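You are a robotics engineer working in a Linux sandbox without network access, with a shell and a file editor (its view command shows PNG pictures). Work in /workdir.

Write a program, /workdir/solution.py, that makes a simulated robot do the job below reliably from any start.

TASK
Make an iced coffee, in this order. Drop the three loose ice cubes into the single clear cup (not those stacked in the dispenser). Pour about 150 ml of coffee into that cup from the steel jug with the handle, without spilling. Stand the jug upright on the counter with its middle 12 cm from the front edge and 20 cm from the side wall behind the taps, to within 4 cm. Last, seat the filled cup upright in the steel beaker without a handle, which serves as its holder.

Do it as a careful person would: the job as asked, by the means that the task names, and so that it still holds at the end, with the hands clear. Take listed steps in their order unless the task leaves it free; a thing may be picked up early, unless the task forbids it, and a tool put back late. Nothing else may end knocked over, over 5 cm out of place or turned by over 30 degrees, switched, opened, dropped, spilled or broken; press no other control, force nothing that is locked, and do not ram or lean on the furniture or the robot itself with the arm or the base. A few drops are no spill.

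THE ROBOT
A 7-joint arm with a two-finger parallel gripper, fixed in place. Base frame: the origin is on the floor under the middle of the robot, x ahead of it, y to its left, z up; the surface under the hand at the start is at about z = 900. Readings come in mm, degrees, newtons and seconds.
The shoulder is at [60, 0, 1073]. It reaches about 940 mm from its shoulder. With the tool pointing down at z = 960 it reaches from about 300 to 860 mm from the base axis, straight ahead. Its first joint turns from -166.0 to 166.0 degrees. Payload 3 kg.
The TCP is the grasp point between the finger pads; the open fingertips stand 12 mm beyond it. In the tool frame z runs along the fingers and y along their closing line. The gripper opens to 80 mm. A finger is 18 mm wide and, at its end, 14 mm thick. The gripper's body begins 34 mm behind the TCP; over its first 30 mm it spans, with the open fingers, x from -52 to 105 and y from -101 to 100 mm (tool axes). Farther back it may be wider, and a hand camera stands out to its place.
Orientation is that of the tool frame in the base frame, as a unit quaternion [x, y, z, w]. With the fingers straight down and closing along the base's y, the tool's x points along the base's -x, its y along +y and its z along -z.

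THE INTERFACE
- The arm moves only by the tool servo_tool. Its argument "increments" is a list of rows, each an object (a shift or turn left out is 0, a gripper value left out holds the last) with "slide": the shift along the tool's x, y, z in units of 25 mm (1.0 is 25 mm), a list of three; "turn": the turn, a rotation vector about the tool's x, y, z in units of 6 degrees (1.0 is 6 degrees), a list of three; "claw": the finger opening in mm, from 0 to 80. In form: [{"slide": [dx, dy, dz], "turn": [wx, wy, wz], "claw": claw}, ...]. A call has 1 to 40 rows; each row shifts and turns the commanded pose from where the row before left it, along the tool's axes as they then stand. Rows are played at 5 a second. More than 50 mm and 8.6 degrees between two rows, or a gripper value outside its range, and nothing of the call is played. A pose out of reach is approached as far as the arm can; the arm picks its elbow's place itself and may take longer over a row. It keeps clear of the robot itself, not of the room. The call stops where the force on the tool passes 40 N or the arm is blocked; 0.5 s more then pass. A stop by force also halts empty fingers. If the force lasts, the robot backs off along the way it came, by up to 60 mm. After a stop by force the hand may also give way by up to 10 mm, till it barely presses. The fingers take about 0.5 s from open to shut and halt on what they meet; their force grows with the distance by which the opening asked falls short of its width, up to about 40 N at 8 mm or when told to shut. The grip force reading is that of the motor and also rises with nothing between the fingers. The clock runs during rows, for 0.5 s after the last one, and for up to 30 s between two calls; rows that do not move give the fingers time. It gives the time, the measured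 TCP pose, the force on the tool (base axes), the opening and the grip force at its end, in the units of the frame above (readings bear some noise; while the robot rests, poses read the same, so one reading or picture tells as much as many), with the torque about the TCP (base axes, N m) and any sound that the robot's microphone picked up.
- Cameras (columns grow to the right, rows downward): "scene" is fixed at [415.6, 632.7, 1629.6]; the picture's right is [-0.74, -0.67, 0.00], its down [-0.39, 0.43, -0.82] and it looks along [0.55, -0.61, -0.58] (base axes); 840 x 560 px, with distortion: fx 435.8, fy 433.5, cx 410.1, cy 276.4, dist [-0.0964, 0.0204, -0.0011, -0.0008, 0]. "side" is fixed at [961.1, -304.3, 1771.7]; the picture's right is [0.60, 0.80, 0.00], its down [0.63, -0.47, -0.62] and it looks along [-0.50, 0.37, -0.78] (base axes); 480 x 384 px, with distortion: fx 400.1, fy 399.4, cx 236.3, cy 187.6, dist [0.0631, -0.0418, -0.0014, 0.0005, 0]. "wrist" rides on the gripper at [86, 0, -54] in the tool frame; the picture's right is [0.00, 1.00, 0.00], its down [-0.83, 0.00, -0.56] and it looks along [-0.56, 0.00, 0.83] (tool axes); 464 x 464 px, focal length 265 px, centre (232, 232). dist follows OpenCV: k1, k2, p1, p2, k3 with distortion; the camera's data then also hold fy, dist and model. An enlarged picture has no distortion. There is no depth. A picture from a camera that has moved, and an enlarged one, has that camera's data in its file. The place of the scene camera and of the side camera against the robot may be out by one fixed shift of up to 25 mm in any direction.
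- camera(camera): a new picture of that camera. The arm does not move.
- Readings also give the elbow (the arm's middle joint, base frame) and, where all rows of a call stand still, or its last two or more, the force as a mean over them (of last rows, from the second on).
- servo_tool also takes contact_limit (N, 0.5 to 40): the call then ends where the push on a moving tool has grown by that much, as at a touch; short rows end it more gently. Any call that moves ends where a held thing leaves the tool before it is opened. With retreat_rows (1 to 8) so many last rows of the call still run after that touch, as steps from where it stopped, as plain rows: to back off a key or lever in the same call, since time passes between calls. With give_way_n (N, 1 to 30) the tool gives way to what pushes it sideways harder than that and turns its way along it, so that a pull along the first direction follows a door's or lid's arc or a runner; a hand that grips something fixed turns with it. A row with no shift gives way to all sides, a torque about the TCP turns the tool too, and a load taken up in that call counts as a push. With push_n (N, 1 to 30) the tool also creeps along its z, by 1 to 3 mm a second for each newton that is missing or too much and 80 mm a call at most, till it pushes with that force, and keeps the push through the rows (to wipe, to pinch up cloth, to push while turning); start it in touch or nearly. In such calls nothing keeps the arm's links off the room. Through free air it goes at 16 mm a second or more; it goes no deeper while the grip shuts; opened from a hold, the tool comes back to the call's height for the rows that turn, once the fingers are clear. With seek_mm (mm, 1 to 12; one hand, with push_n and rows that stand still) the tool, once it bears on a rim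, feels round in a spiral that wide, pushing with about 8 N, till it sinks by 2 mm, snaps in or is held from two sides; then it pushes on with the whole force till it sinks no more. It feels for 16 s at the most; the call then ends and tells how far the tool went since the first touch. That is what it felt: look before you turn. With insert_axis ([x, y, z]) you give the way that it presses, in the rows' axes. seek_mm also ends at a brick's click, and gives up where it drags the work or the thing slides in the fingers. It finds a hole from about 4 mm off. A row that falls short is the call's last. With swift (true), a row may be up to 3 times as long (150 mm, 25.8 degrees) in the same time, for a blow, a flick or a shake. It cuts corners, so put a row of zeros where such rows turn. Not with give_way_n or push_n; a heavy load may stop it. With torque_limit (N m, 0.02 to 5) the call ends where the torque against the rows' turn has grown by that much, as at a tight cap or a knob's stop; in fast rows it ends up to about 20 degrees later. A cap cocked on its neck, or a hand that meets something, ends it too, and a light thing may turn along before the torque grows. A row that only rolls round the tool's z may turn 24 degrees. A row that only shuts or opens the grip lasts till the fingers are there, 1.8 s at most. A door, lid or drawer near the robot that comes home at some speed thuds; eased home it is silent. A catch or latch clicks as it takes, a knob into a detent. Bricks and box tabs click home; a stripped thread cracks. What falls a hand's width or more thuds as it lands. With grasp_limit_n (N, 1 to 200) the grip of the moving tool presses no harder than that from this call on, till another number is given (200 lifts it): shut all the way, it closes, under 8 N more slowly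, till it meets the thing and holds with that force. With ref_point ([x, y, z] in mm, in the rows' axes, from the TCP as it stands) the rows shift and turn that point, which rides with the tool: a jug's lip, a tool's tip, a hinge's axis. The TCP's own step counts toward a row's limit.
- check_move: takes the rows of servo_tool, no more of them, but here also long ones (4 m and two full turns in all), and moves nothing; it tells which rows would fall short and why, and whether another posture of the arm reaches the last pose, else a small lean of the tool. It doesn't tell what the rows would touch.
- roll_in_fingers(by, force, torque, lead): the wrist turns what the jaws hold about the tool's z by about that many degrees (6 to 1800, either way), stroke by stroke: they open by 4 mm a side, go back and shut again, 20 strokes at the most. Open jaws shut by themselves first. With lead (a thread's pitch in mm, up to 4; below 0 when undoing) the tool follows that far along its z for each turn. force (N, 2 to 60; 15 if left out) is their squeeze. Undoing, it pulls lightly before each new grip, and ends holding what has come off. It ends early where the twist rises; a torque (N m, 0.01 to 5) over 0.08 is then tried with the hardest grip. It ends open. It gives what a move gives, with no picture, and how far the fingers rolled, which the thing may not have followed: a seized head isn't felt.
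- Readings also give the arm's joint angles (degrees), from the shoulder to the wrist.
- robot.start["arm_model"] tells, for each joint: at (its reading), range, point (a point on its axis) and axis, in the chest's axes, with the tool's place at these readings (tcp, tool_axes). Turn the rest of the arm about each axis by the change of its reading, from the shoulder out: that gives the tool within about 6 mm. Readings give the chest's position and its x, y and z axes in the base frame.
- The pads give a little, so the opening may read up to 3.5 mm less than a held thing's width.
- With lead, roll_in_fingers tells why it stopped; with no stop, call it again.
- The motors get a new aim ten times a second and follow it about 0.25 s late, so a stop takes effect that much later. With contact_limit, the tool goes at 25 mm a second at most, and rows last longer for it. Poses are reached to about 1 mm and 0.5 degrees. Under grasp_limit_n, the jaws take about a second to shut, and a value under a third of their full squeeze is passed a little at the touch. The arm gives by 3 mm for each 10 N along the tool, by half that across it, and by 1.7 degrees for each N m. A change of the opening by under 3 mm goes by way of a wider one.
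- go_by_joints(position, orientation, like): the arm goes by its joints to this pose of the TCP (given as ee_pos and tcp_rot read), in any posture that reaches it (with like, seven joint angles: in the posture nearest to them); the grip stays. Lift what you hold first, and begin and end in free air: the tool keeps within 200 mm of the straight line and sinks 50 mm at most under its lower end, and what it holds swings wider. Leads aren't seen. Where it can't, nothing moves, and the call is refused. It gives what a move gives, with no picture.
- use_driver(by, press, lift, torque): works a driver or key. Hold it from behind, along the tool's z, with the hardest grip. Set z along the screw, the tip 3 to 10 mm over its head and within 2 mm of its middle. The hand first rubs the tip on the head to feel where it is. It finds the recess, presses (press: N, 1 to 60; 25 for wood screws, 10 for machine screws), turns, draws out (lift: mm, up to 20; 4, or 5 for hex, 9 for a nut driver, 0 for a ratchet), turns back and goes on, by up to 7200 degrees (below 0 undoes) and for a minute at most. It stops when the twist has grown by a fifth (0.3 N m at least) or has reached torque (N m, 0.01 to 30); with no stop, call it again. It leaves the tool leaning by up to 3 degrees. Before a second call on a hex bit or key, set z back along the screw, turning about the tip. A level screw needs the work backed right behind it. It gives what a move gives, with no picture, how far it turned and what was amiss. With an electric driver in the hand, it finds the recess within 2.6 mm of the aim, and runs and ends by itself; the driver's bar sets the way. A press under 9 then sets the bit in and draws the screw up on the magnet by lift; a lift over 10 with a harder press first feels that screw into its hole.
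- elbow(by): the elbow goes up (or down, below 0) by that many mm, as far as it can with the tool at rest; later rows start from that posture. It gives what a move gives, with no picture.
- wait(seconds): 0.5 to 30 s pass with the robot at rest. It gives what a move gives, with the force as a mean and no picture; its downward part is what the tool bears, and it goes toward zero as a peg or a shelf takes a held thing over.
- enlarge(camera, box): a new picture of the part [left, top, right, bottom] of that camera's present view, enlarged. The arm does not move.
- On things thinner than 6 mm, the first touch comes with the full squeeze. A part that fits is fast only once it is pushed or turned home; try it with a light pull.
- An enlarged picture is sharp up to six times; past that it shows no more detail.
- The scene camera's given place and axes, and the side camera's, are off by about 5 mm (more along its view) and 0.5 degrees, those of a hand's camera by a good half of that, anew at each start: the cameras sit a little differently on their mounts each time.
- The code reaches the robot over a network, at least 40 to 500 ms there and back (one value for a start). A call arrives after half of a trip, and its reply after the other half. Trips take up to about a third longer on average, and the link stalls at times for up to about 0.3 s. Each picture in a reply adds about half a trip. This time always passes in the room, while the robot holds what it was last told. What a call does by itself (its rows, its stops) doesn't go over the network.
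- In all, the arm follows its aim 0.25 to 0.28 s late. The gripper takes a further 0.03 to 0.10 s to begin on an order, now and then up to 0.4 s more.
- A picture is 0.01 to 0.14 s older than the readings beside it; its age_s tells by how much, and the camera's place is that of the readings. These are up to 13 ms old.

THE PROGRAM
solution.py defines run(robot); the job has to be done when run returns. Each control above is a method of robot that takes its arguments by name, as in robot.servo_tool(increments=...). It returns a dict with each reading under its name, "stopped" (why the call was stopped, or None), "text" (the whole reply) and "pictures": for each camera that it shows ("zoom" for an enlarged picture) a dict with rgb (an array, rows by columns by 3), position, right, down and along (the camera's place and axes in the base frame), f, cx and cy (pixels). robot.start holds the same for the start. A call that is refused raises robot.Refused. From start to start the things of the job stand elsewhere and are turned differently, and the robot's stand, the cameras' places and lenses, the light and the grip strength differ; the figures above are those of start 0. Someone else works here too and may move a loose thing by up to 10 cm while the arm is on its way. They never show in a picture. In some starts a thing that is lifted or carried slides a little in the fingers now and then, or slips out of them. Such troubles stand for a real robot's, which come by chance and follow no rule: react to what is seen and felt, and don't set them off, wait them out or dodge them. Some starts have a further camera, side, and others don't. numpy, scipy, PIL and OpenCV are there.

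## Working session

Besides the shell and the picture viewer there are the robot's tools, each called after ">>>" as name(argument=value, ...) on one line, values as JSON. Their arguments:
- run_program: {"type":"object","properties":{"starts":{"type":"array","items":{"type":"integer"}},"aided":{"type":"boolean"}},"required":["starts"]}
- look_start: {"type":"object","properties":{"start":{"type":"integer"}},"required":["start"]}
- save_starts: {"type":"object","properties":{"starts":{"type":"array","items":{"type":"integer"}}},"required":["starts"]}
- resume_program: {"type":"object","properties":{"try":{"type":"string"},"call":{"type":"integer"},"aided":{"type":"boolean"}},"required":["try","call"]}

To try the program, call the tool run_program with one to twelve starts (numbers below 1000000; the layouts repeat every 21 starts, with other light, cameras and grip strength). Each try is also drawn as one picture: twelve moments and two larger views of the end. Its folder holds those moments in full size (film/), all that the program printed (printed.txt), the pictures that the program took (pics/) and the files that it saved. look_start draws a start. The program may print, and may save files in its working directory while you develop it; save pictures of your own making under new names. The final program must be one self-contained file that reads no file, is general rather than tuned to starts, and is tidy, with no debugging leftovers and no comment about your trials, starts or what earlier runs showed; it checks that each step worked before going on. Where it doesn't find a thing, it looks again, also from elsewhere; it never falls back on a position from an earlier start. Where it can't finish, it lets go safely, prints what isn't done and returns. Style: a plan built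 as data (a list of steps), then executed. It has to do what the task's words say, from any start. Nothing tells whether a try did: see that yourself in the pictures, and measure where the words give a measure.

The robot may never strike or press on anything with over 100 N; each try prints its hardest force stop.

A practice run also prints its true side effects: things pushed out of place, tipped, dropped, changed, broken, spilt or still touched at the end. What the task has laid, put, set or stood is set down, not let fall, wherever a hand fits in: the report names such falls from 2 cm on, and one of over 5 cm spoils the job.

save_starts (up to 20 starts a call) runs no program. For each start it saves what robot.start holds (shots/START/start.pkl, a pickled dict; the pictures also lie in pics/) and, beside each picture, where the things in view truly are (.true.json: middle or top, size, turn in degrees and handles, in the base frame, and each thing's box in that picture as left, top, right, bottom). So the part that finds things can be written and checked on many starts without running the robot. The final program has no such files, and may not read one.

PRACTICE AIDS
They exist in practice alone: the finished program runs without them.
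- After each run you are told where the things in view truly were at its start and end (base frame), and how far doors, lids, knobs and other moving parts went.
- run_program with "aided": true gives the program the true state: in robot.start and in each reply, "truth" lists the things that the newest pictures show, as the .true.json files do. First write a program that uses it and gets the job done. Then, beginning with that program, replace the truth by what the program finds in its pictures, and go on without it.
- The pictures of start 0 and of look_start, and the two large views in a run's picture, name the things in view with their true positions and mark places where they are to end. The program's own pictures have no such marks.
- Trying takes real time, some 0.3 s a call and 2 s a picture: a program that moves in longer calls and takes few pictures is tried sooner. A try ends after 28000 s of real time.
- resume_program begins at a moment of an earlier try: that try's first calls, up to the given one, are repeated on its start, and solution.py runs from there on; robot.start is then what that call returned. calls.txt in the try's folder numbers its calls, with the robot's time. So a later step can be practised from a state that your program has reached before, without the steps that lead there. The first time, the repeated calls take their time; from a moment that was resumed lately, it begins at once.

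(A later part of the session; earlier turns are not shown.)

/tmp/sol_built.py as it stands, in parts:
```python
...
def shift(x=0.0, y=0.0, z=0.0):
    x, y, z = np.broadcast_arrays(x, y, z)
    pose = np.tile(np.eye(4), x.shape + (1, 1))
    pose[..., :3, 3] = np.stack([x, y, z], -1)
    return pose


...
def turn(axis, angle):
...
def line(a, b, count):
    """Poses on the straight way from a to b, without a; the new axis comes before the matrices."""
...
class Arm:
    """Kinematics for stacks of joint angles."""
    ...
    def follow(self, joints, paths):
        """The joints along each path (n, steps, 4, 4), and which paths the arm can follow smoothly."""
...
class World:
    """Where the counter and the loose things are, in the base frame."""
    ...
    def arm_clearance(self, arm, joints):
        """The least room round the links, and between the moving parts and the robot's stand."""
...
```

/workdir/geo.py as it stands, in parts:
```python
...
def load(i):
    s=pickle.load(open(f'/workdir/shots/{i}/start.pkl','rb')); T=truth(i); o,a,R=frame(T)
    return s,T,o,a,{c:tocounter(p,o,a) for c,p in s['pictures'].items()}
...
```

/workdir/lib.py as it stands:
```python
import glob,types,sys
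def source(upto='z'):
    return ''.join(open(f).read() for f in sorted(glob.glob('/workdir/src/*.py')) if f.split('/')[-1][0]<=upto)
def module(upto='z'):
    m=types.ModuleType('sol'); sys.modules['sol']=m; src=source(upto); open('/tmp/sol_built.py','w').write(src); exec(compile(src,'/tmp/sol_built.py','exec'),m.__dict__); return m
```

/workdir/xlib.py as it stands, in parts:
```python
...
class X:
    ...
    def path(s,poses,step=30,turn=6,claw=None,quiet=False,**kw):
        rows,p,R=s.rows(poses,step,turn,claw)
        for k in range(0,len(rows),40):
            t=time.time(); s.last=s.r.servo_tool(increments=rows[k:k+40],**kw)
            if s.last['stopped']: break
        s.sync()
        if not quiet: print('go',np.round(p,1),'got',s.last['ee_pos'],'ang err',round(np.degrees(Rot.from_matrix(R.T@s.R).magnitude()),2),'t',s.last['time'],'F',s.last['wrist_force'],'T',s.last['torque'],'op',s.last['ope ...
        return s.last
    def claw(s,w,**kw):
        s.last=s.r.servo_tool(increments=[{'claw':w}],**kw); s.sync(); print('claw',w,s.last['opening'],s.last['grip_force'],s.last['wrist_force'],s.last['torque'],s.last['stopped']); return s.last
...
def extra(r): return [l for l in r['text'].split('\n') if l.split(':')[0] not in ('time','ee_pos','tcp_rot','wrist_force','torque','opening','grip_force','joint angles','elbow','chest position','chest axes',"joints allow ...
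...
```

View /workdir/v/a.png

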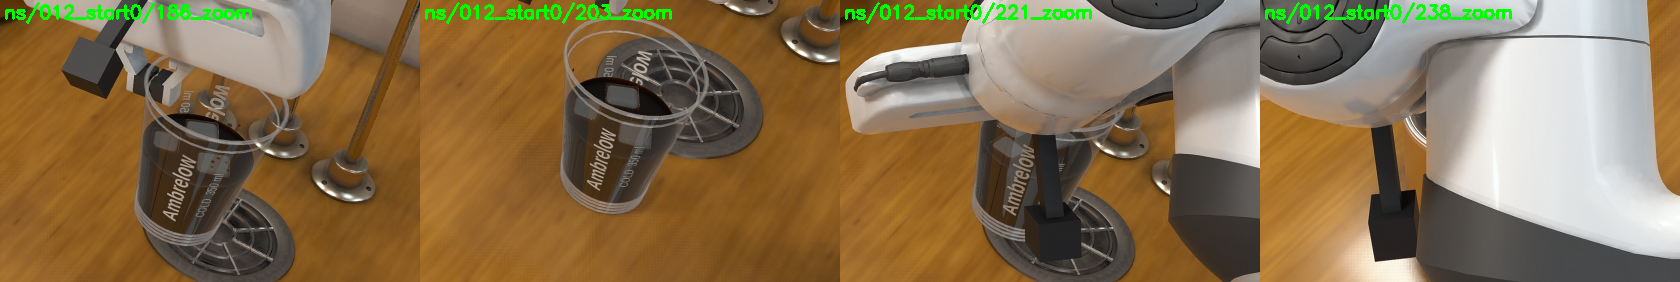

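View /workdir/v/b.png

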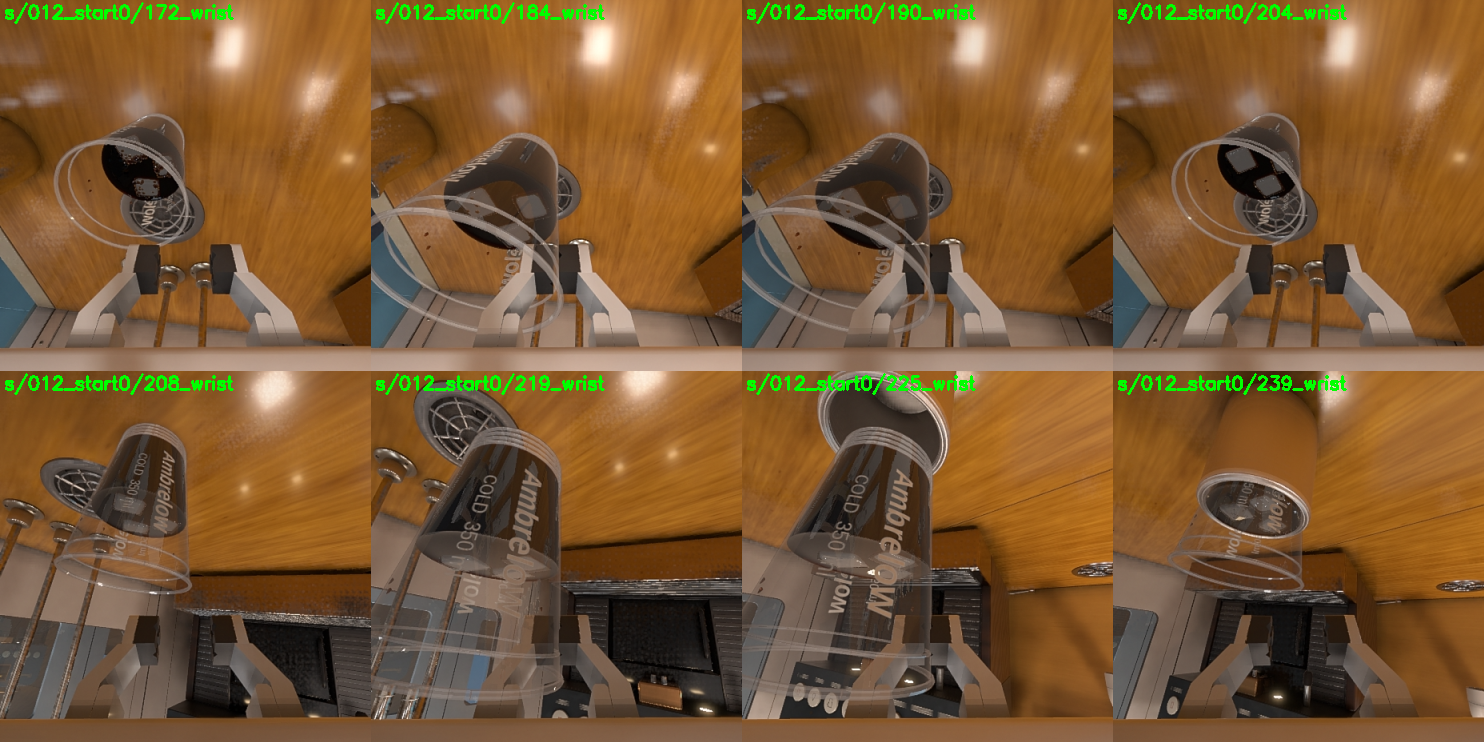

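```bash
cd /workdir; tail -1 runs/012*/calls.txt; cat > solution.py <<'E'
import sys; sys.path.insert(0,'/workdir')
from xlib import *
import lib; S=lib.module()
def run(robot):
    x=X(robot)
    def go(T,ok=False,**k):
        x.path([(t[:3,3],t[:3,:3]) for t in T.reshape(-1,4,4)],quiet=True,**k)
        if x.last['stopped'] and not ok: raise SystemExit(x.last['stopped'])
    def now():
        T=np.eye(4); T[:3,:3]=x.R; T[:3,3]=x.p; return T
    def rep(tag):
        r=robot.wait(seconds=2); T=robot.camera(camera='wrist')['truth']; print(tag,r['mean force'],r['ee_pos'],r['opening'],[(t['centre'],t['yaw'],t['tilt']) for t in T if 'cup' in t['name'] or 'beaker' in t['name']])
    G=S.turn('z',315)@S.shift(0,40.6,102)@S.turn('x',-6.6)@S.turn('y',-35)@S.DOWN; C=S.shift(759,244,924)
    go(C@G@S.shift(z=-60),claw=26); go(C@G,step=10); x.claw(0); rep('shut')
    for lim in (3,6,10):
        go(S.shift(z=-20)@now(),step=2,contact_limit=lim,ok=True); rep(lim)
    go(S.shift(z=40)@C@G,step=5); rep('up')
    go(S.shift(z=40)@C@S.turn('z',11)@G,step=5); go(S.shift(z=-20)@C@S.turn('z',11)@G,step=3,contact_limit=6,ok=True); rep('turned'); x.claw(26); go(now()@S.shift(z=-80),step=10); rep('left')
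    go(S.shift(-150,-100,100)@now())
    for by in (-60,300,300):
        r=robot.elbow(by=by); print(by,r['time'],r['elbow'],r['joint angles'],r['ee_pos'],extra(r))
E
python3 - <<'E'
import pickle,numpy as np,lib
S=lib.module()
from scipy.spatial.transform import Rotation as R
o=[]
for i in range(40):
    s=pickle.load(open(f'shots/{i}/start.pkl','rb')); p=s['pictures']['wrist']; M=R.from_quat(s['tcp_rot']).as_matrix()
    o.append([*M.T@(np.array(p['position'])-s['ee_pos']),*M.T@p['along'],p['f'],p['cx'],p['cy'],s['chest position'][2]])
o=np.array(o); print(o.mean(0).round(3),o.std(0).round(3), p.keys())
E
```

```text
208 322.8 s servo_tool
[ 8.619300e+01 -2.220000e-01 -5.378800e+01 -5.620000e-01 -0.000000e+00
  8.270000e-01  2.654000e+02  2.320000e+02  2.320000e+02  1.073015e+03] [0.707 0.728 0.236 0.001 0.001 0.001 0.    0.    0.    0.111] dict_keys(['position', 'right', 'down', 'along', 'f', 'cx', 'cy', 'age_s', 'rgb'])
```

>>> resume_program(try="012_start0", call=207, aided=true)

```text
start 0: the program ran to its end; ended at 366 s after 29 calls; force stops 0; side effects: none; picture: runs/013_start0/film.png
truly, at the start (base frame, mm): ice cube middle [441.0, -262.0, 909.0], turned 87.0 degrees; plastic cup middle [589.0, 3.0, 959.0], turned 107.0 degrees; ice cube middle [469.0, -312.0, 909.0], turned 47.0 degrees; ice cube middle [427.0, -156.0, 909.0], turned -98.0 degrees; steel milk jug middle [378.0, -7.0, 955.0], turned 142.0 degrees; right counter corner top [410.0, -130.0, 900.0], turned -90.0 degrees; steel beaker middle [757.0, 245.0, 944.0], turned 81.0 degrees
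truly, at the end (base frame, mm): plastic cup middle [762.0, 244.0, 989.0], turned 123.0 degrees; steel milk jug middle [377.0, -5.0, 955.0], turned 142.0 degrees; right counter corner top [410.0, -130.0, 900.0], turned -90.0 degrees; steel beaker middle [762.0, 244.0, 944.0], turned 87.0 degrees; right pick-up tray middle [427.0, 226.0, 916.0], slid to 0.0 (shut 0.0, open 135.0); middle pick-up tray middle [427.0, 429.0, 916.0], slid to 0.0 (shut 0.0, open 135.0); espresso key middle [1007.0, 57.0, 1254.0], slid to -0.0 (shut 0.0, open 2.0); ristretto key middle [1024.0, 104.0, 1254.0], slid to -0.0 (shut 0.0, open 2.0); double key middle [990.0, 10.0, 1254.0], slid to -0.0 (shut 0.0, open 2.0)
truly, parts that move: right pick-up tray slides from 0 (shut) to 135 (open) mm: 0 at the start, 0 to 0 on the way, 0 at the end; middle pick-up tray slides from 0 (shut) to 135 (open) mm: 0 at the start, 0 to 0 on the way, 0 at the end; hot water key slides from 0 (shut) to 2 (open) mm: -0 at the start, -0 to -0 on the way, -0 at the end; americano key slides from 0 (shut) to 2 (open) mm: -0 at the start, -0 to -0 on the way, -0 at the end; rinse key slides from 0 (shut) to 2 (open) mm: -0 at the start, -0 to -0 on the way, -0 at the end; lungo key slides from 0 (shut) to 2 (open) mm: -0 at the start, -0 to -0 on the way, -0 at the end; stop key slides from 0 (shut) to 2 (open) mm: -0 at the start, -0 to -0 on the way, -0 at the end; double key slides from 0 (shut) to 2 (open) mm: -0 at the start, -0 to -0 on the way, -0 at the end
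claw 0 2.6 39.4 [1.4, -0.3, 0.3] [-0.01, 0.08, 0.03] None
shut [0.75, 0.27, 0.22] [788.0, 271.3, 1025.2] 2.6 [([761.0, 243.0, 982.0], 112.0, 1), ([761.0, 242.0, 944.0], 86.0, 0)]
3 [0.23, 0.01, 0.22] [788.0, 271.4, 1025.2] 2.7 [([761.0, 243.0, 982.0], 112.0, 1), ([761.0, 242.0, 944.0], 86.0, 0)]
6 [-0.1, 0.11, 0.11] [788.0, 271.5, 1025.1] 2.6 [([761.0, 243.0, 982.0], 112.0, 1), ([761.0, 242.0, 944.0], 86.0, 0)]
10 [-0.64, 0.93, 0.32] [788.0, 271.1, 1024.9] 2.2 [([761.0, 242.0, 982.0], 111.0, 1), ([761.0, 242.0, 944.0], 86.0, 0)]
up [0.0, -0.28, -2.74] [787.0, 272.7, 1067.0] 2.2 [([761.0, 244.0, 1024.0], 111.0, 2), ([763.0, 241.0, 944.0], 86.0, 0)]
turned [0.04, 0.07, -0.34] [782.7, 277.5, 1032.5] 2.2 [([762.0, 244.0, 989.0], 123.0, 2), ([762.0, 244.0, 944.0], 87.0, 0)]
claw 26 26.3 0.1 [0.8, 0.0, -0.4] [0.01, 0.04, 0.0] None
left [-0.02, -0.07, -0.13] [748.1, 308.2, 1097.5] 26.3 [([762.0, 244.0, 989.0], 123.0, 2), ([762.0, 244.0, 944.0], 87.0, 0)]
-60 363.5 [46.0, 195.7, 1332.6] [-61.8, -38.9, 75.0, 112.9, 8.9, 58.4, 44.5] [597.6, 208.6, 1197.4] []
300 364.9 [81.8, 88.4, 1384.3] [-43.4, -13.8, 67.9, 112.2, -22.8, 61.3, 66.1] [597.8, 208.3, 1197.3] ['out of reach, approached as far as the arm can: row 1']
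300 366.1 [94.8, 55.2, 1394.1] [-27.2, -8.0, 54.6, 111.6, -30.0, 63.9, 70.8] [597.7, 208.1, 1197.3] ['out of reach, approached as far as the arm can: row 1']
```

```bash
cd /workdir; cat > solution.py <<'E'
import sys; sys.path.insert(0,'/workdir')
from xlib import *
import lib; S=lib.module()
def run(robot):
    x=X(robot)
    def go(T,ok=False,**k):
        x.path([(t[:3,3],t[:3,:3]) for t in T.reshape(-1,4,4)],quiet=True,**k)
        if x.last['stopped'] and not ok: raise SystemExit(x.last['stopped'])
    def now():
        T=np.eye(4); T[:3,:3]=x.R; T[:3,3]=x.p; return T
    def rep(tag):
        r=robot.wait(seconds=1); T=robot.camera(camera='wrist')['truth']; print(tag,r['mean force'],[(t['centre'],t['yaw'],t['tilt']) for t in T if 'cup' in t['name'] or 'beaker' in t['name']]); return T
    G=S.turn('z',315)@S.shift(0,40.6,102)@S.turn('x',-6.6)@S.turn('y',-35)@S.DOWN; C=S.shift(759,244,924)
    go(C@G@S.shift(z=-60),claw=26); go(C@G,step=10); x.claw(0); T=rep('shut')
    for a in range(-24,25,4):
        go(S.shift(z=30)@now(),step=5); go(S.shift(z=30)@C@S.turn('z',a)@G,step=5)
        T=robot.camera(camera='wrist')['truth']; d=np.subtract(*[[t['centre'][:2] for t in T if n in t['name']][0] for n in ('beaker','plastic cup')])
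        C=S.shift(*d)@C; go(S.shift(z=30)@C@S.turn('z',a)@G,step=5)
        go(S.shift(z=-20)@C@S.turn('z',a)@G,step=3,contact_limit=4,ok=True); rep(a)
    x.claw(26); go(now()@S.shift(z=-80),step=10); rep('left')
E
```

```text
(no output)
```

>>> resume_program(try="012_start0", call=207, aided=true)

```text
start 0: the program crashed; ended at 331 s after 7 calls; force stops 0; side effects: plastic cup is still touched; picture: runs/014_start0/film.png
truly, at the start (base frame, mm): ice cube middle [441.0, -262.0, 909.0], turned 87.0 degrees; plastic cup middle [589.0, 3.0, 959.0], turned 107.0 degrees; ice cube middle [469.0, -312.0, 909.0], turned 47.0 degrees; ice cube middle [427.0, -156.0, 909.0], turned -98.0 degrees; steel milk jug middle [378.0, -7.0, 955.0], turned 142.0 degrees; right counter corner top [410.0, -130.0, 900.0], turned -90.0 degrees; steel beaker middle [757.0, 245.0, 944.0], turned 81.0 degrees
truly, at the end (base frame, mm): plastic cup middle [762.0, 243.0, 1017.0], turned 95.0 degrees; steel milk jug middle [377.0, -5.0, 955.0], turned 142.0 degrees; right counter corner top [410.0, -130.0, 900.0], turned -90.0 degrees; steel beaker middle [764.0, 247.0, 944.0], turned 84.0 degrees; ristretto key middle [1024.0, 104.0, 1254.0], slid to -0.0 (shut 0.0, open 2.0); espresso key middle [1007.0, 57.0, 1254.0], slid to -0.0 (shut 0.0, open 2.0); double key middle [990.0, 10.0, 1254.0], slid to -0.0 (shut 0.0, open 2.0); standby key middle [1010.0, 66.0, 1325.0], slid to -0.0 (shut 0.0, open 2.0); right pick-up tray middle [427.0, 226.0, 916.0], slid to 0.0 (shut 0.0, open 135.0); drip grate middle [997.0, -73.0, 988.0], turned -110.0 degrees; lungo key middle [972.0, -37.0, 1254.0], slid to -0.0 (shut 0.0, open 2.0); middle pick-up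 tray middle [427.0, 429.0, 916.0], slid to 0.0 (shut 0.0, open 135.0); americano key middle [955.0, -84.0, 1254.0], slid to -0.0 (shut 0.0, open 2.0)
truly, parts that move: ristretto key slides from 0 (shut) to 2 (open) mm: -0 at the start, -0 to -0 on the way, -0 at the end; right pick-up tray slides from 0 (shut) to 135 (open) mm: 0 at the start, 0 to 0 on the way, 0 at the end; espresso key slides from 0 (shut) to 2 (open) mm: -0 at the start, -0 to -0 on the way, -0 at the end; middle pick-up tray slides from 0 (shut) to 135 (open) mm: 0 at the start, 0 to 0 on the way, 0 at the end; double key slides from 0 (shut) to 2 (open) mm: -0 at the start, -0 to -0 on the way, -0 at the end; standby key slides from 0 (shut) to 2 (open) mm: -0 at the start, -0 to -0 on the way, -0 at the end; lungo key slides from 0 (shut) to 2 (open) mm: -0 at the start, -0 to -0 on the way, -0 at the end; americano key slides from 0 (shut) to 2 (open) mm: -0 at the start, -0 to -0 on the way, -0 at the end
claw 0 2.6 39.9 [-0.1, -1.1, 0.9] [0.03, 0.03, 0.0] None
shut [0.29, -0.4, -0.03] [([760.0, 243.0, 982.0], 110.0, 1), ([760.0, 243.0, 944.0], 84.0, 0)]
stopped in row 4: the arm was blocked (upper arm on something outside); the commanded pose is now the measured one
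```

```bash
cd /workdir; tail -9 runs/014*/calls.txt; ls runs/014*/film runs/014*/pics; grep -n "ERR\|lean" runs/012*/printed.txt | cut -c1-200
```

```text
206 321.7 s enlarge
207 321.8 s camera
208 322.6 s servo_tool
209 324.6 s servo_tool
210 325.9 s servo_tool
211 327.5 s wait
212 327.6 s camera
213 329.4 s servo_tool
214 330.8 s servo_tool
runs/014_start0/film:
00_322s.png
01_322s.png
02_322s.png
03_322s.png
04_322s.png
05_322s.png
06_331s.png
07_331s.png
08_331s.png
09_331s.png
10_331s.png
11_331s.png

runs/014_start0/pics:
247_wrist.json
247_wrist.png
252_wrist.json
252_wrist.png
2:ERR 3.3511192160232435 [] [63.7, -77.1, -38.2, 160.5, -51.8, 92.6, 88.9]
3:lean 0 270.0 0.0 39.99999998407161 [  0.   9.  -0. 107.   0.  71.  90.]
13:ERR 4.836320915737548 ['stopped in row 12: the force on the tool changed by as much '] [4.6, 11.1, -4.7, 112.8, 1.3, 62.9, 89.4]
20:lean 35 315.0 0.0 39.77518213554254 [  6.  -5.   7. 132. -46.  48.  87.]
30:ERR 28.027584791993 ['stopped in row 4: the force on the tool changed by as much a'] [24.6, 43.6, 5.7, 64.8, -41.7, 72.2, 85.2]
```

View /workdir/runs/014_start0/film.png

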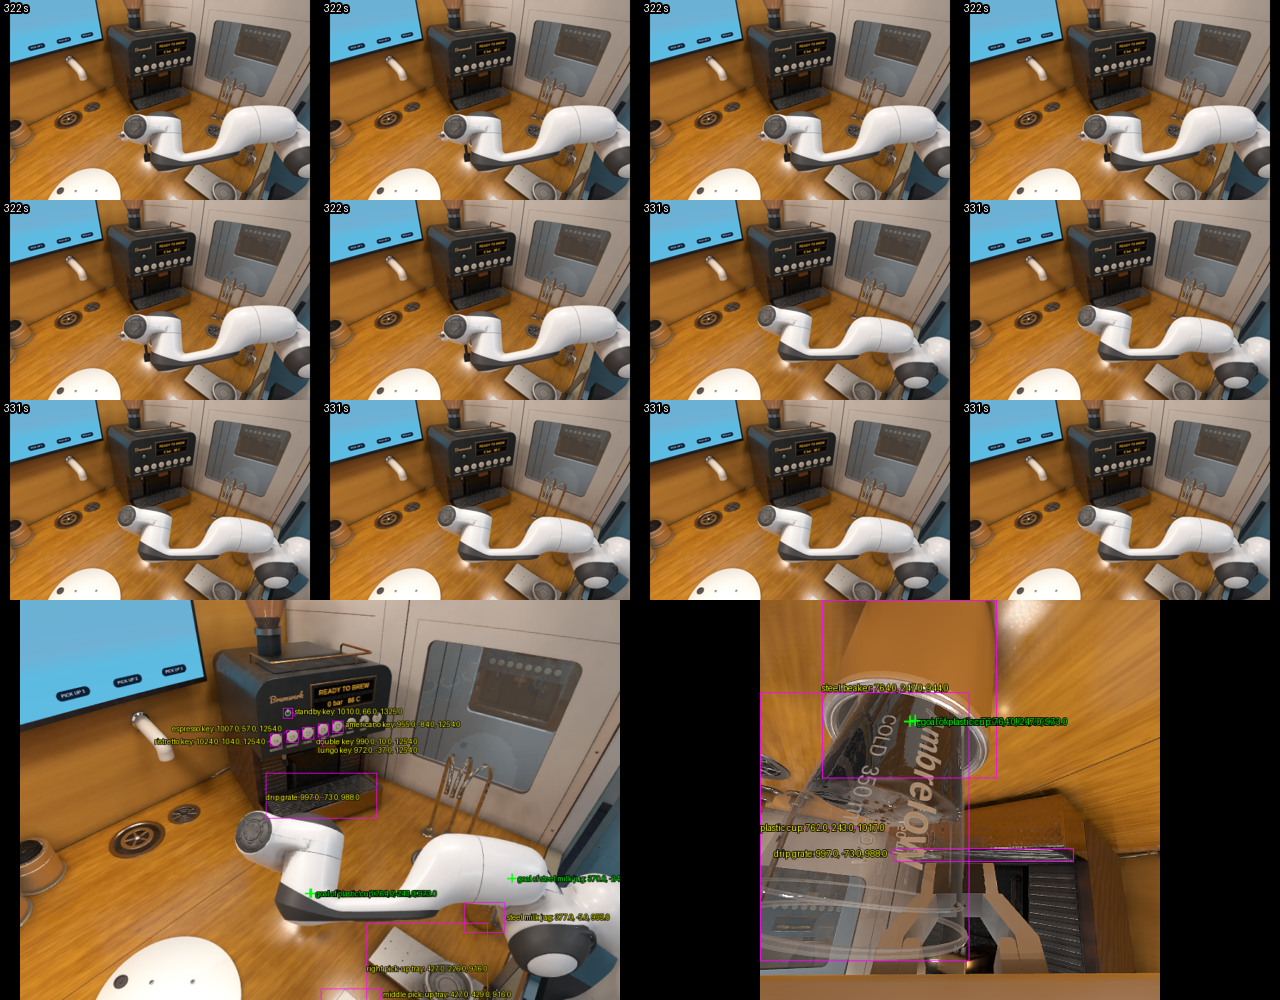

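```bash
cd /workdir; cat > solution.py <<'E'
import sys; sys.path.insert(0,'/workdir')
from xlib import *
import lib; S=lib.module()
def run(robot):
    x=X(robot); arm=S.Arm(pickle.load(open('/workdir/shots/0/start.pkl','rb')))
    def now():
        T=np.eye(4); T[:3,:3]=x.R; T[:3,3]=x.p; return T
    def go(T,**k):
        q=np.array(x.last['joint angles']); Q,ok=arm.follow(q,S.line(now(),T,8)[None])
        x.path([(t[:3,3],t[:3,:3]) for t in T.reshape(-1,4,4)],quiet=True,**k)
        print(x.last['time'],x.last['joint angles'],'pred',Q[0,-1].round(),x.last['elbow'],x.last['stopped'])
        if x.last['stopped']: raise SystemExit(x.last['stopped'])
    print(robot.start['joint angles'],robot.start['ee_pos'],robot.start['tcp_rot'],arm.low,arm.high)
    G=S.turn('z',315)@S.shift(0,40.6,102)@S.turn('x',-6.6)@S.turn('y',-35)@S.DOWN; C=S.shift(759,244,924)
    rows,_,_=x.rows([((T:=S.shift(z=30)@C@S.turn('z',-24)@G)[:3,3],T[:3,:3])],5,6); print(len(rows),robot.check_move(increments=rows)['text'][:600])
    for a in range(-3,-25,-3): go(S.shift(z=30)@C@S.turn('z',a)@G,step=5)
E
```

```text
(no output)
```

>>> resume_program(try="014_start0", call=213, aided=true)

```text
start 0: the program crashed; ended at 334 s after 7 calls; force stops 0; side effects: plastic cup is still touched; pressed on hatch with the arm or base; picture: runs/015_start0/film.png
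truly, at the start (base frame, mm): ice cube middle [441.0, -262.0, 909.0], turned 87.0 degrees; plastic cup middle [589.0, 3.0, 959.0], turned 107.0 degrees; ice cube middle [469.0, -312.0, 909.0], turned 47.0 degrees; ice cube middle [427.0, -156.0, 909.0], turned -98.0 degrees; steel milk jug middle [378.0, -7.0, 955.0], turned 142.0 degrees; right counter corner top [410.0, -130.0, 900.0], turned -90.0 degrees; steel beaker middle [757.0, 245.0, 944.0], turned 81.0 degrees
truly, at the end (base frame, mm): plastic cup middle [761.0, 245.0, 1030.0], turned 95.0 degrees; steel milk jug middle [377.0, -5.0, 955.0], turned 142.0 degrees; right counter corner top [410.0, -130.0, 900.0], turned -90.0 degrees; steel beaker middle [762.0, 243.0, 944.0], turned 84.0 degrees; ristretto key middle [1024.0, 104.0, 1254.0], slid to -0.0 (shut 0.0, open 2.0); espresso key middle [1007.0, 57.0, 1254.0], slid to -0.0 (shut 0.0, open 2.0); double key middle [990.0, 10.0, 1254.0], slid to -0.0 (shut 0.0, open 2.0); standby key middle [1010.0, 66.0, 1325.0], slid to -0.0 (shut 0.0, open 2.0); lungo key middle [972.0, -37.0, 1254.0], slid to -0.0 (shut 0.0, open 2.0); right pick-up tray middle [427.0, 226.0, 916.0], slid to 0.0 (shut 0.0, open 135.0); drip grate middle [997.0, -73.0, 988.0], turned -110.0 degrees; americano key middle [955.0, -84.0, 1254.0], slid to -0.0 (shut 0.0, open 2.0); middle pick-up tray middle [427.0, 429.0, 916.0], slid to 0.0 (shut 0.0, open 135.0)
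truly, parts that move: ristretto key slides from 0 (shut) to 2 (open) mm: -0 at the start, -0 to -0 on the way, -0 at the end; right pick-up tray slides from 0 (shut) to 135 (open) mm: 0 at the start, 0 to 0 on the way, 0 at the end; espresso key slides from 0 (shut) to 2 (open) mm: -0 at the start, -0 to -0 on the way, -0 at the end; middle pick-up tray slides from 0 (shut) to 135 (open) mm: 0 at the start, 0 to 0 on the way, 0 at the end; double key slides from 0 (shut) to 2 (open) mm: -0 at the start, -0 to -0 on the way, -0 at the end; standby key slides from 0 (shut) to 2 (open) mm: -0 at the start, -0 to -0 on the way, -0 at the end; lungo key slides from 0 (shut) to 2 (open) mm: -0 at the start, -0 to -0 on the way, -0 at the end; americano key slides from 0 (shut) to 2 (open) mm: -0 at the start, -0 to -0 on the way, -0 at the end
[25.3, 43.2, 4.9, 61.8, -40.4, 74.6, 82.9] [788.1, 272.4, 1055.7] [0.35, 0.886, -0.166, 0.257] [-164.  -99. -164.   31. -164.  -33. -209.] [164.  99. 164. 174. 164. 179. 119.]
4 would fall short: row 4 (row 4: the arm is stretched; short by 4.0 mm and 6.0 degrees; no clear posture reaches the last pose from here; it does with the tool turned by [27.0, -8.0, 10.0] degrees about the base axes)
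330.2 [25.8, 44.8, 4.4, 59.0, -39.9, 76.9, 84.0] pred [ 26.  45.   4.  58. -40.  77.  84.] [310.9, 128.5, 1239.4] None
331.0 [26.3, 47.6, 4.0, 53.7, -38.7, 80.9, 84.8] pred [ 26.  47.   4.  54. -39.  81.  85.] [316.2, 133.5, 1223.7] None
331.8 [27.0, 49.8, 3.3, 50.0, -38.4, 83.7, 86.5] pred [ 27.  50.   3.  50. -38.  84.  86.] [319.4, 139.2, 1213.5] None
332.6 [27.7, 54.2, 2.4, 41.9, -37.4, 88.6, 86.9] pred [ 27.  53.   3.  44. -38.  88.  87.] [328.9, 144.6, 1191.2] None
333.3 [28.0, 57.4, 1.8, 36.3, -36.8, 91.6, 87.4] pred [ 28.  58.   2.  34. -37.  93.  87.] [332.4, 146.6, 1176.1] None
334.2 [28.4, 58.4, 0.9, 31.8, -35.4, 93.7, 86.6] pred [ 28.  57.   2.  36. -37.  92.  87.] [333.3, 148.1, 1167.8] stopped in row 1: the arm was blocked (upper arm on something outside); the commanded pose is now the measured one
stopped in row 1: the arm was blocked (upper arm on something outside); the commanded pose is now the measured one
```

```bash
cd /workdir; python3 - <<'E'
import pickle,numpy as np,lib
S=lib.module(); arm=S.Arm(pickle.load(open('shots/0/start.pkl','rb'))); w=S.World(S.shift(250,-440,900))
Q=np.array([[27.0,49.8,3.3,50.0,-38.4,83.7,86.5],[27.7,54.2,2.4,41.9,-37.4,88.6,86.9],[28.0,57.4,1.8,36.3,-36.8,91.6,87.4],[28.4,58.4,0.9,31.8,-35.4,93.7,86.6]])
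print(w.arm_clearance(arm,Q))
E
cat > solution.py <<'E'
import sys; sys.path.insert(0,'/workdir')
from xlib import *
import lib; S=lib.module()
def run(robot):
    x=X(robot)
    def go(T,ok=False,**k):
        x.path([(t[:3,3],t[:3,:3]) for t in T.reshape(-1,4,4)],quiet=True,**k)
        if x.last['stopped'] and not ok: raise SystemExit(x.last['stopped'])
    def now():
        T=np.eye(4); T[:3,:3]=x.R; T[:3,3]=x.p; return T
    def rep(tag):
        r=robot.wait(seconds=1); T=robot.camera(camera='wrist')['truth']; print(tag,r['mean force'][2],[(t['centre'],t['yaw'],t['tilt']) for t in T if 'cup' in t['name'] or 'beaker' in t['name']]); return T
    G=S.turn('z',315)@S.shift(0,40.6,102)@S.turn('x',-6.6)@S.turn('y',-35)@S.DOWN; C=S.shift(759,244,924)
    for a in range(0,37,3):
        go(S.shift(z=30)@C@S.turn('z',a)@G,step=5)
        T=robot.camera(camera='wrist')['truth']; d=np.subtract(*[[t['centre'][:2] for t in T if n in t['name']][0] for n in ('beaker','plastic cup')])
        C=S.shift(*d)@C; go(S.shift(z=30)@C@S.turn('z',a)@G,step=5)
        go(S.shift(z=-20)@C@S.turn('z',a)@G,step=3,contact_limit=4,ok=True); rep(a); go(S.shift(z=30)@now(),step=5)
E
```

```text
[53.50199127 31.00828552 14.90390015  9.64926147]
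```

>>> resume_program(try="014_start0", call=213, aided=true)

```text
start 0: the program ran to its end; ended at 434 s after 91 calls; force stops 0; side effects: plastic cup is still touched; picture: runs/016_start0/film.png
truly, at the start (base frame, mm): ice cube middle [441.0, -262.0, 909.0], turned 87.0 degrees; plastic cup middle [589.0, 3.0, 959.0], turned 107.0 degrees; ice cube middle [469.0, -312.0, 909.0], turned 47.0 degrees; ice cube middle [427.0, -156.0, 909.0], turned -98.0 degrees; steel milk jug middle [378.0, -7.0, 955.0], turned 142.0 degrees; right counter corner top [410.0, -130.0, 900.0], turned -90.0 degrees; steel beaker middle [757.0, 245.0, 944.0], turned 81.0 degrees
truly, at the end (base frame, mm): plastic cup middle [762.0, 243.0, 1013.0], turned 146.0 degrees; steel milk jug middle [377.0, -5.0, 955.0], turned 142.0 degrees; right counter corner top [410.0, -130.0, 900.0], turned -90.0 degrees; steel beaker middle [761.0, 243.0, 944.0], turned 95.0 degrees; ristretto key middle [1024.0, 104.0, 1254.0], slid to -0.0 (shut 0.0, open 2.0); right pick-up tray middle [427.0, 226.0, 916.0], slid to 0.0 (shut 0.0, open 135.0); espresso key middle [1007.0, 57.0, 1254.0], slid to -0.0 (shut 0.0, open 2.0); middle pick-up tray middle [427.0, 429.0, 916.0], slid to 0.0 (shut 0.0, open 135.0); double key middle [990.0, 10.0, 1254.0], slid to -0.0 (shut 0.0, open 2.0); standby key middle [1010.0, 66.0, 1325.0], slid to -0.0 (shut 0.0, open 2.0); drip grate middle [997.0, -73.0, 988.0], turned -110.0 degrees; lungo key middle [972.0, -37.0, 1254.0], slid to -0.0 (shut 0.0, open 2.0)
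truly, parts that move: ristretto key slides from 0 (shut) to 2 (open) mm: -0 at the start, -0 to -0 on the way, -0 at the end; espresso key slides from 0 (shut) to 2 (open) mm: -0 at the start, -0 to -0 on the way, -0 at the end; double key slides from 0 (shut) to 2 (open) mm: -0 at the start, -0 to -0 on the way, -0 at the end; right pick-up tray slides from 0 (shut) to 135 (open) mm: 0 at the start, 0 to 0 on the way, 0 at the end; standby key slides from 0 (shut) to 2 (open) mm: -0 at the start, -0 to -0 on the way, -0 at the end; lungo key slides from 0 (shut) to 2 (open) mm: -0 at the start, -0 to -0 on the way, -0 at the end; middle pick-up tray slides from 0 (shut) to 135 (open) mm: 0 at the start, 0 to 0 on the way, 0 at the end; americano key slides from 0 (shut) to 2 (open) mm: -0 at the start, -0 to -0 on the way, -0 at the end
0 0.03 [([758.0, 243.0, 982.0], 110.0, 2), ([758.0, 243.0, 944.0], 84.0, 0)]
3 -0.62 [([757.0, 242.0, 984.0], 113.0, 1), ([757.0, 242.0, 944.0], 86.0, 0)]
6 -1.78 [([756.0, 244.0, 985.0], 116.0, 2), ([756.0, 244.0, 944.0], 89.0, 0)]
9 -1.64 [([756.0, 243.0, 985.0], 119.0, 1), ([757.0, 243.0, 944.0], 91.0, 0)]
12 -1.57 [([756.0, 242.0, 986.0], 123.0, 2), ([756.0, 242.0, 944.0], 93.0, 0)]
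15 -0.78 [([755.0, 241.0, 987.0], 125.0, 1), ([755.0, 241.0, 944.0], 94.0, 0)]
18 -0.43 [([755.0, 242.0, 988.0], 128.0, 2), ([755.0, 242.0, 944.0], 95.0, 0)]
21 -0.41 [([757.0, 244.0, 989.0], 131.0, 1), ([757.0, 243.0, 944.0], 97.0, 0)]
24 -0.15 [([757.0, 244.0, 989.0], 134.0, 2), ([757.0, 244.0, 944.0], 97.0, 0)]
27 -2.71 [([759.0, 244.0, 990.0], 137.0, 2), ([759.0, 244.0, 944.0], 97.0, 0)]
30 -0.52 [([760.0, 246.0, 988.0], 140.0, 1), ([760.0, 246.0, 944.0], 97.0, 0)]
33 -1.66 [([760.0, 246.0, 986.0], 143.0, 1), ([760.0, 246.0, 944.0], 95.0, 0)]
36 -2.55 [([761.0, 244.0, 983.0], 146.0, 1), ([761.0, 243.0, 944.0], 95.0, 0)]
```

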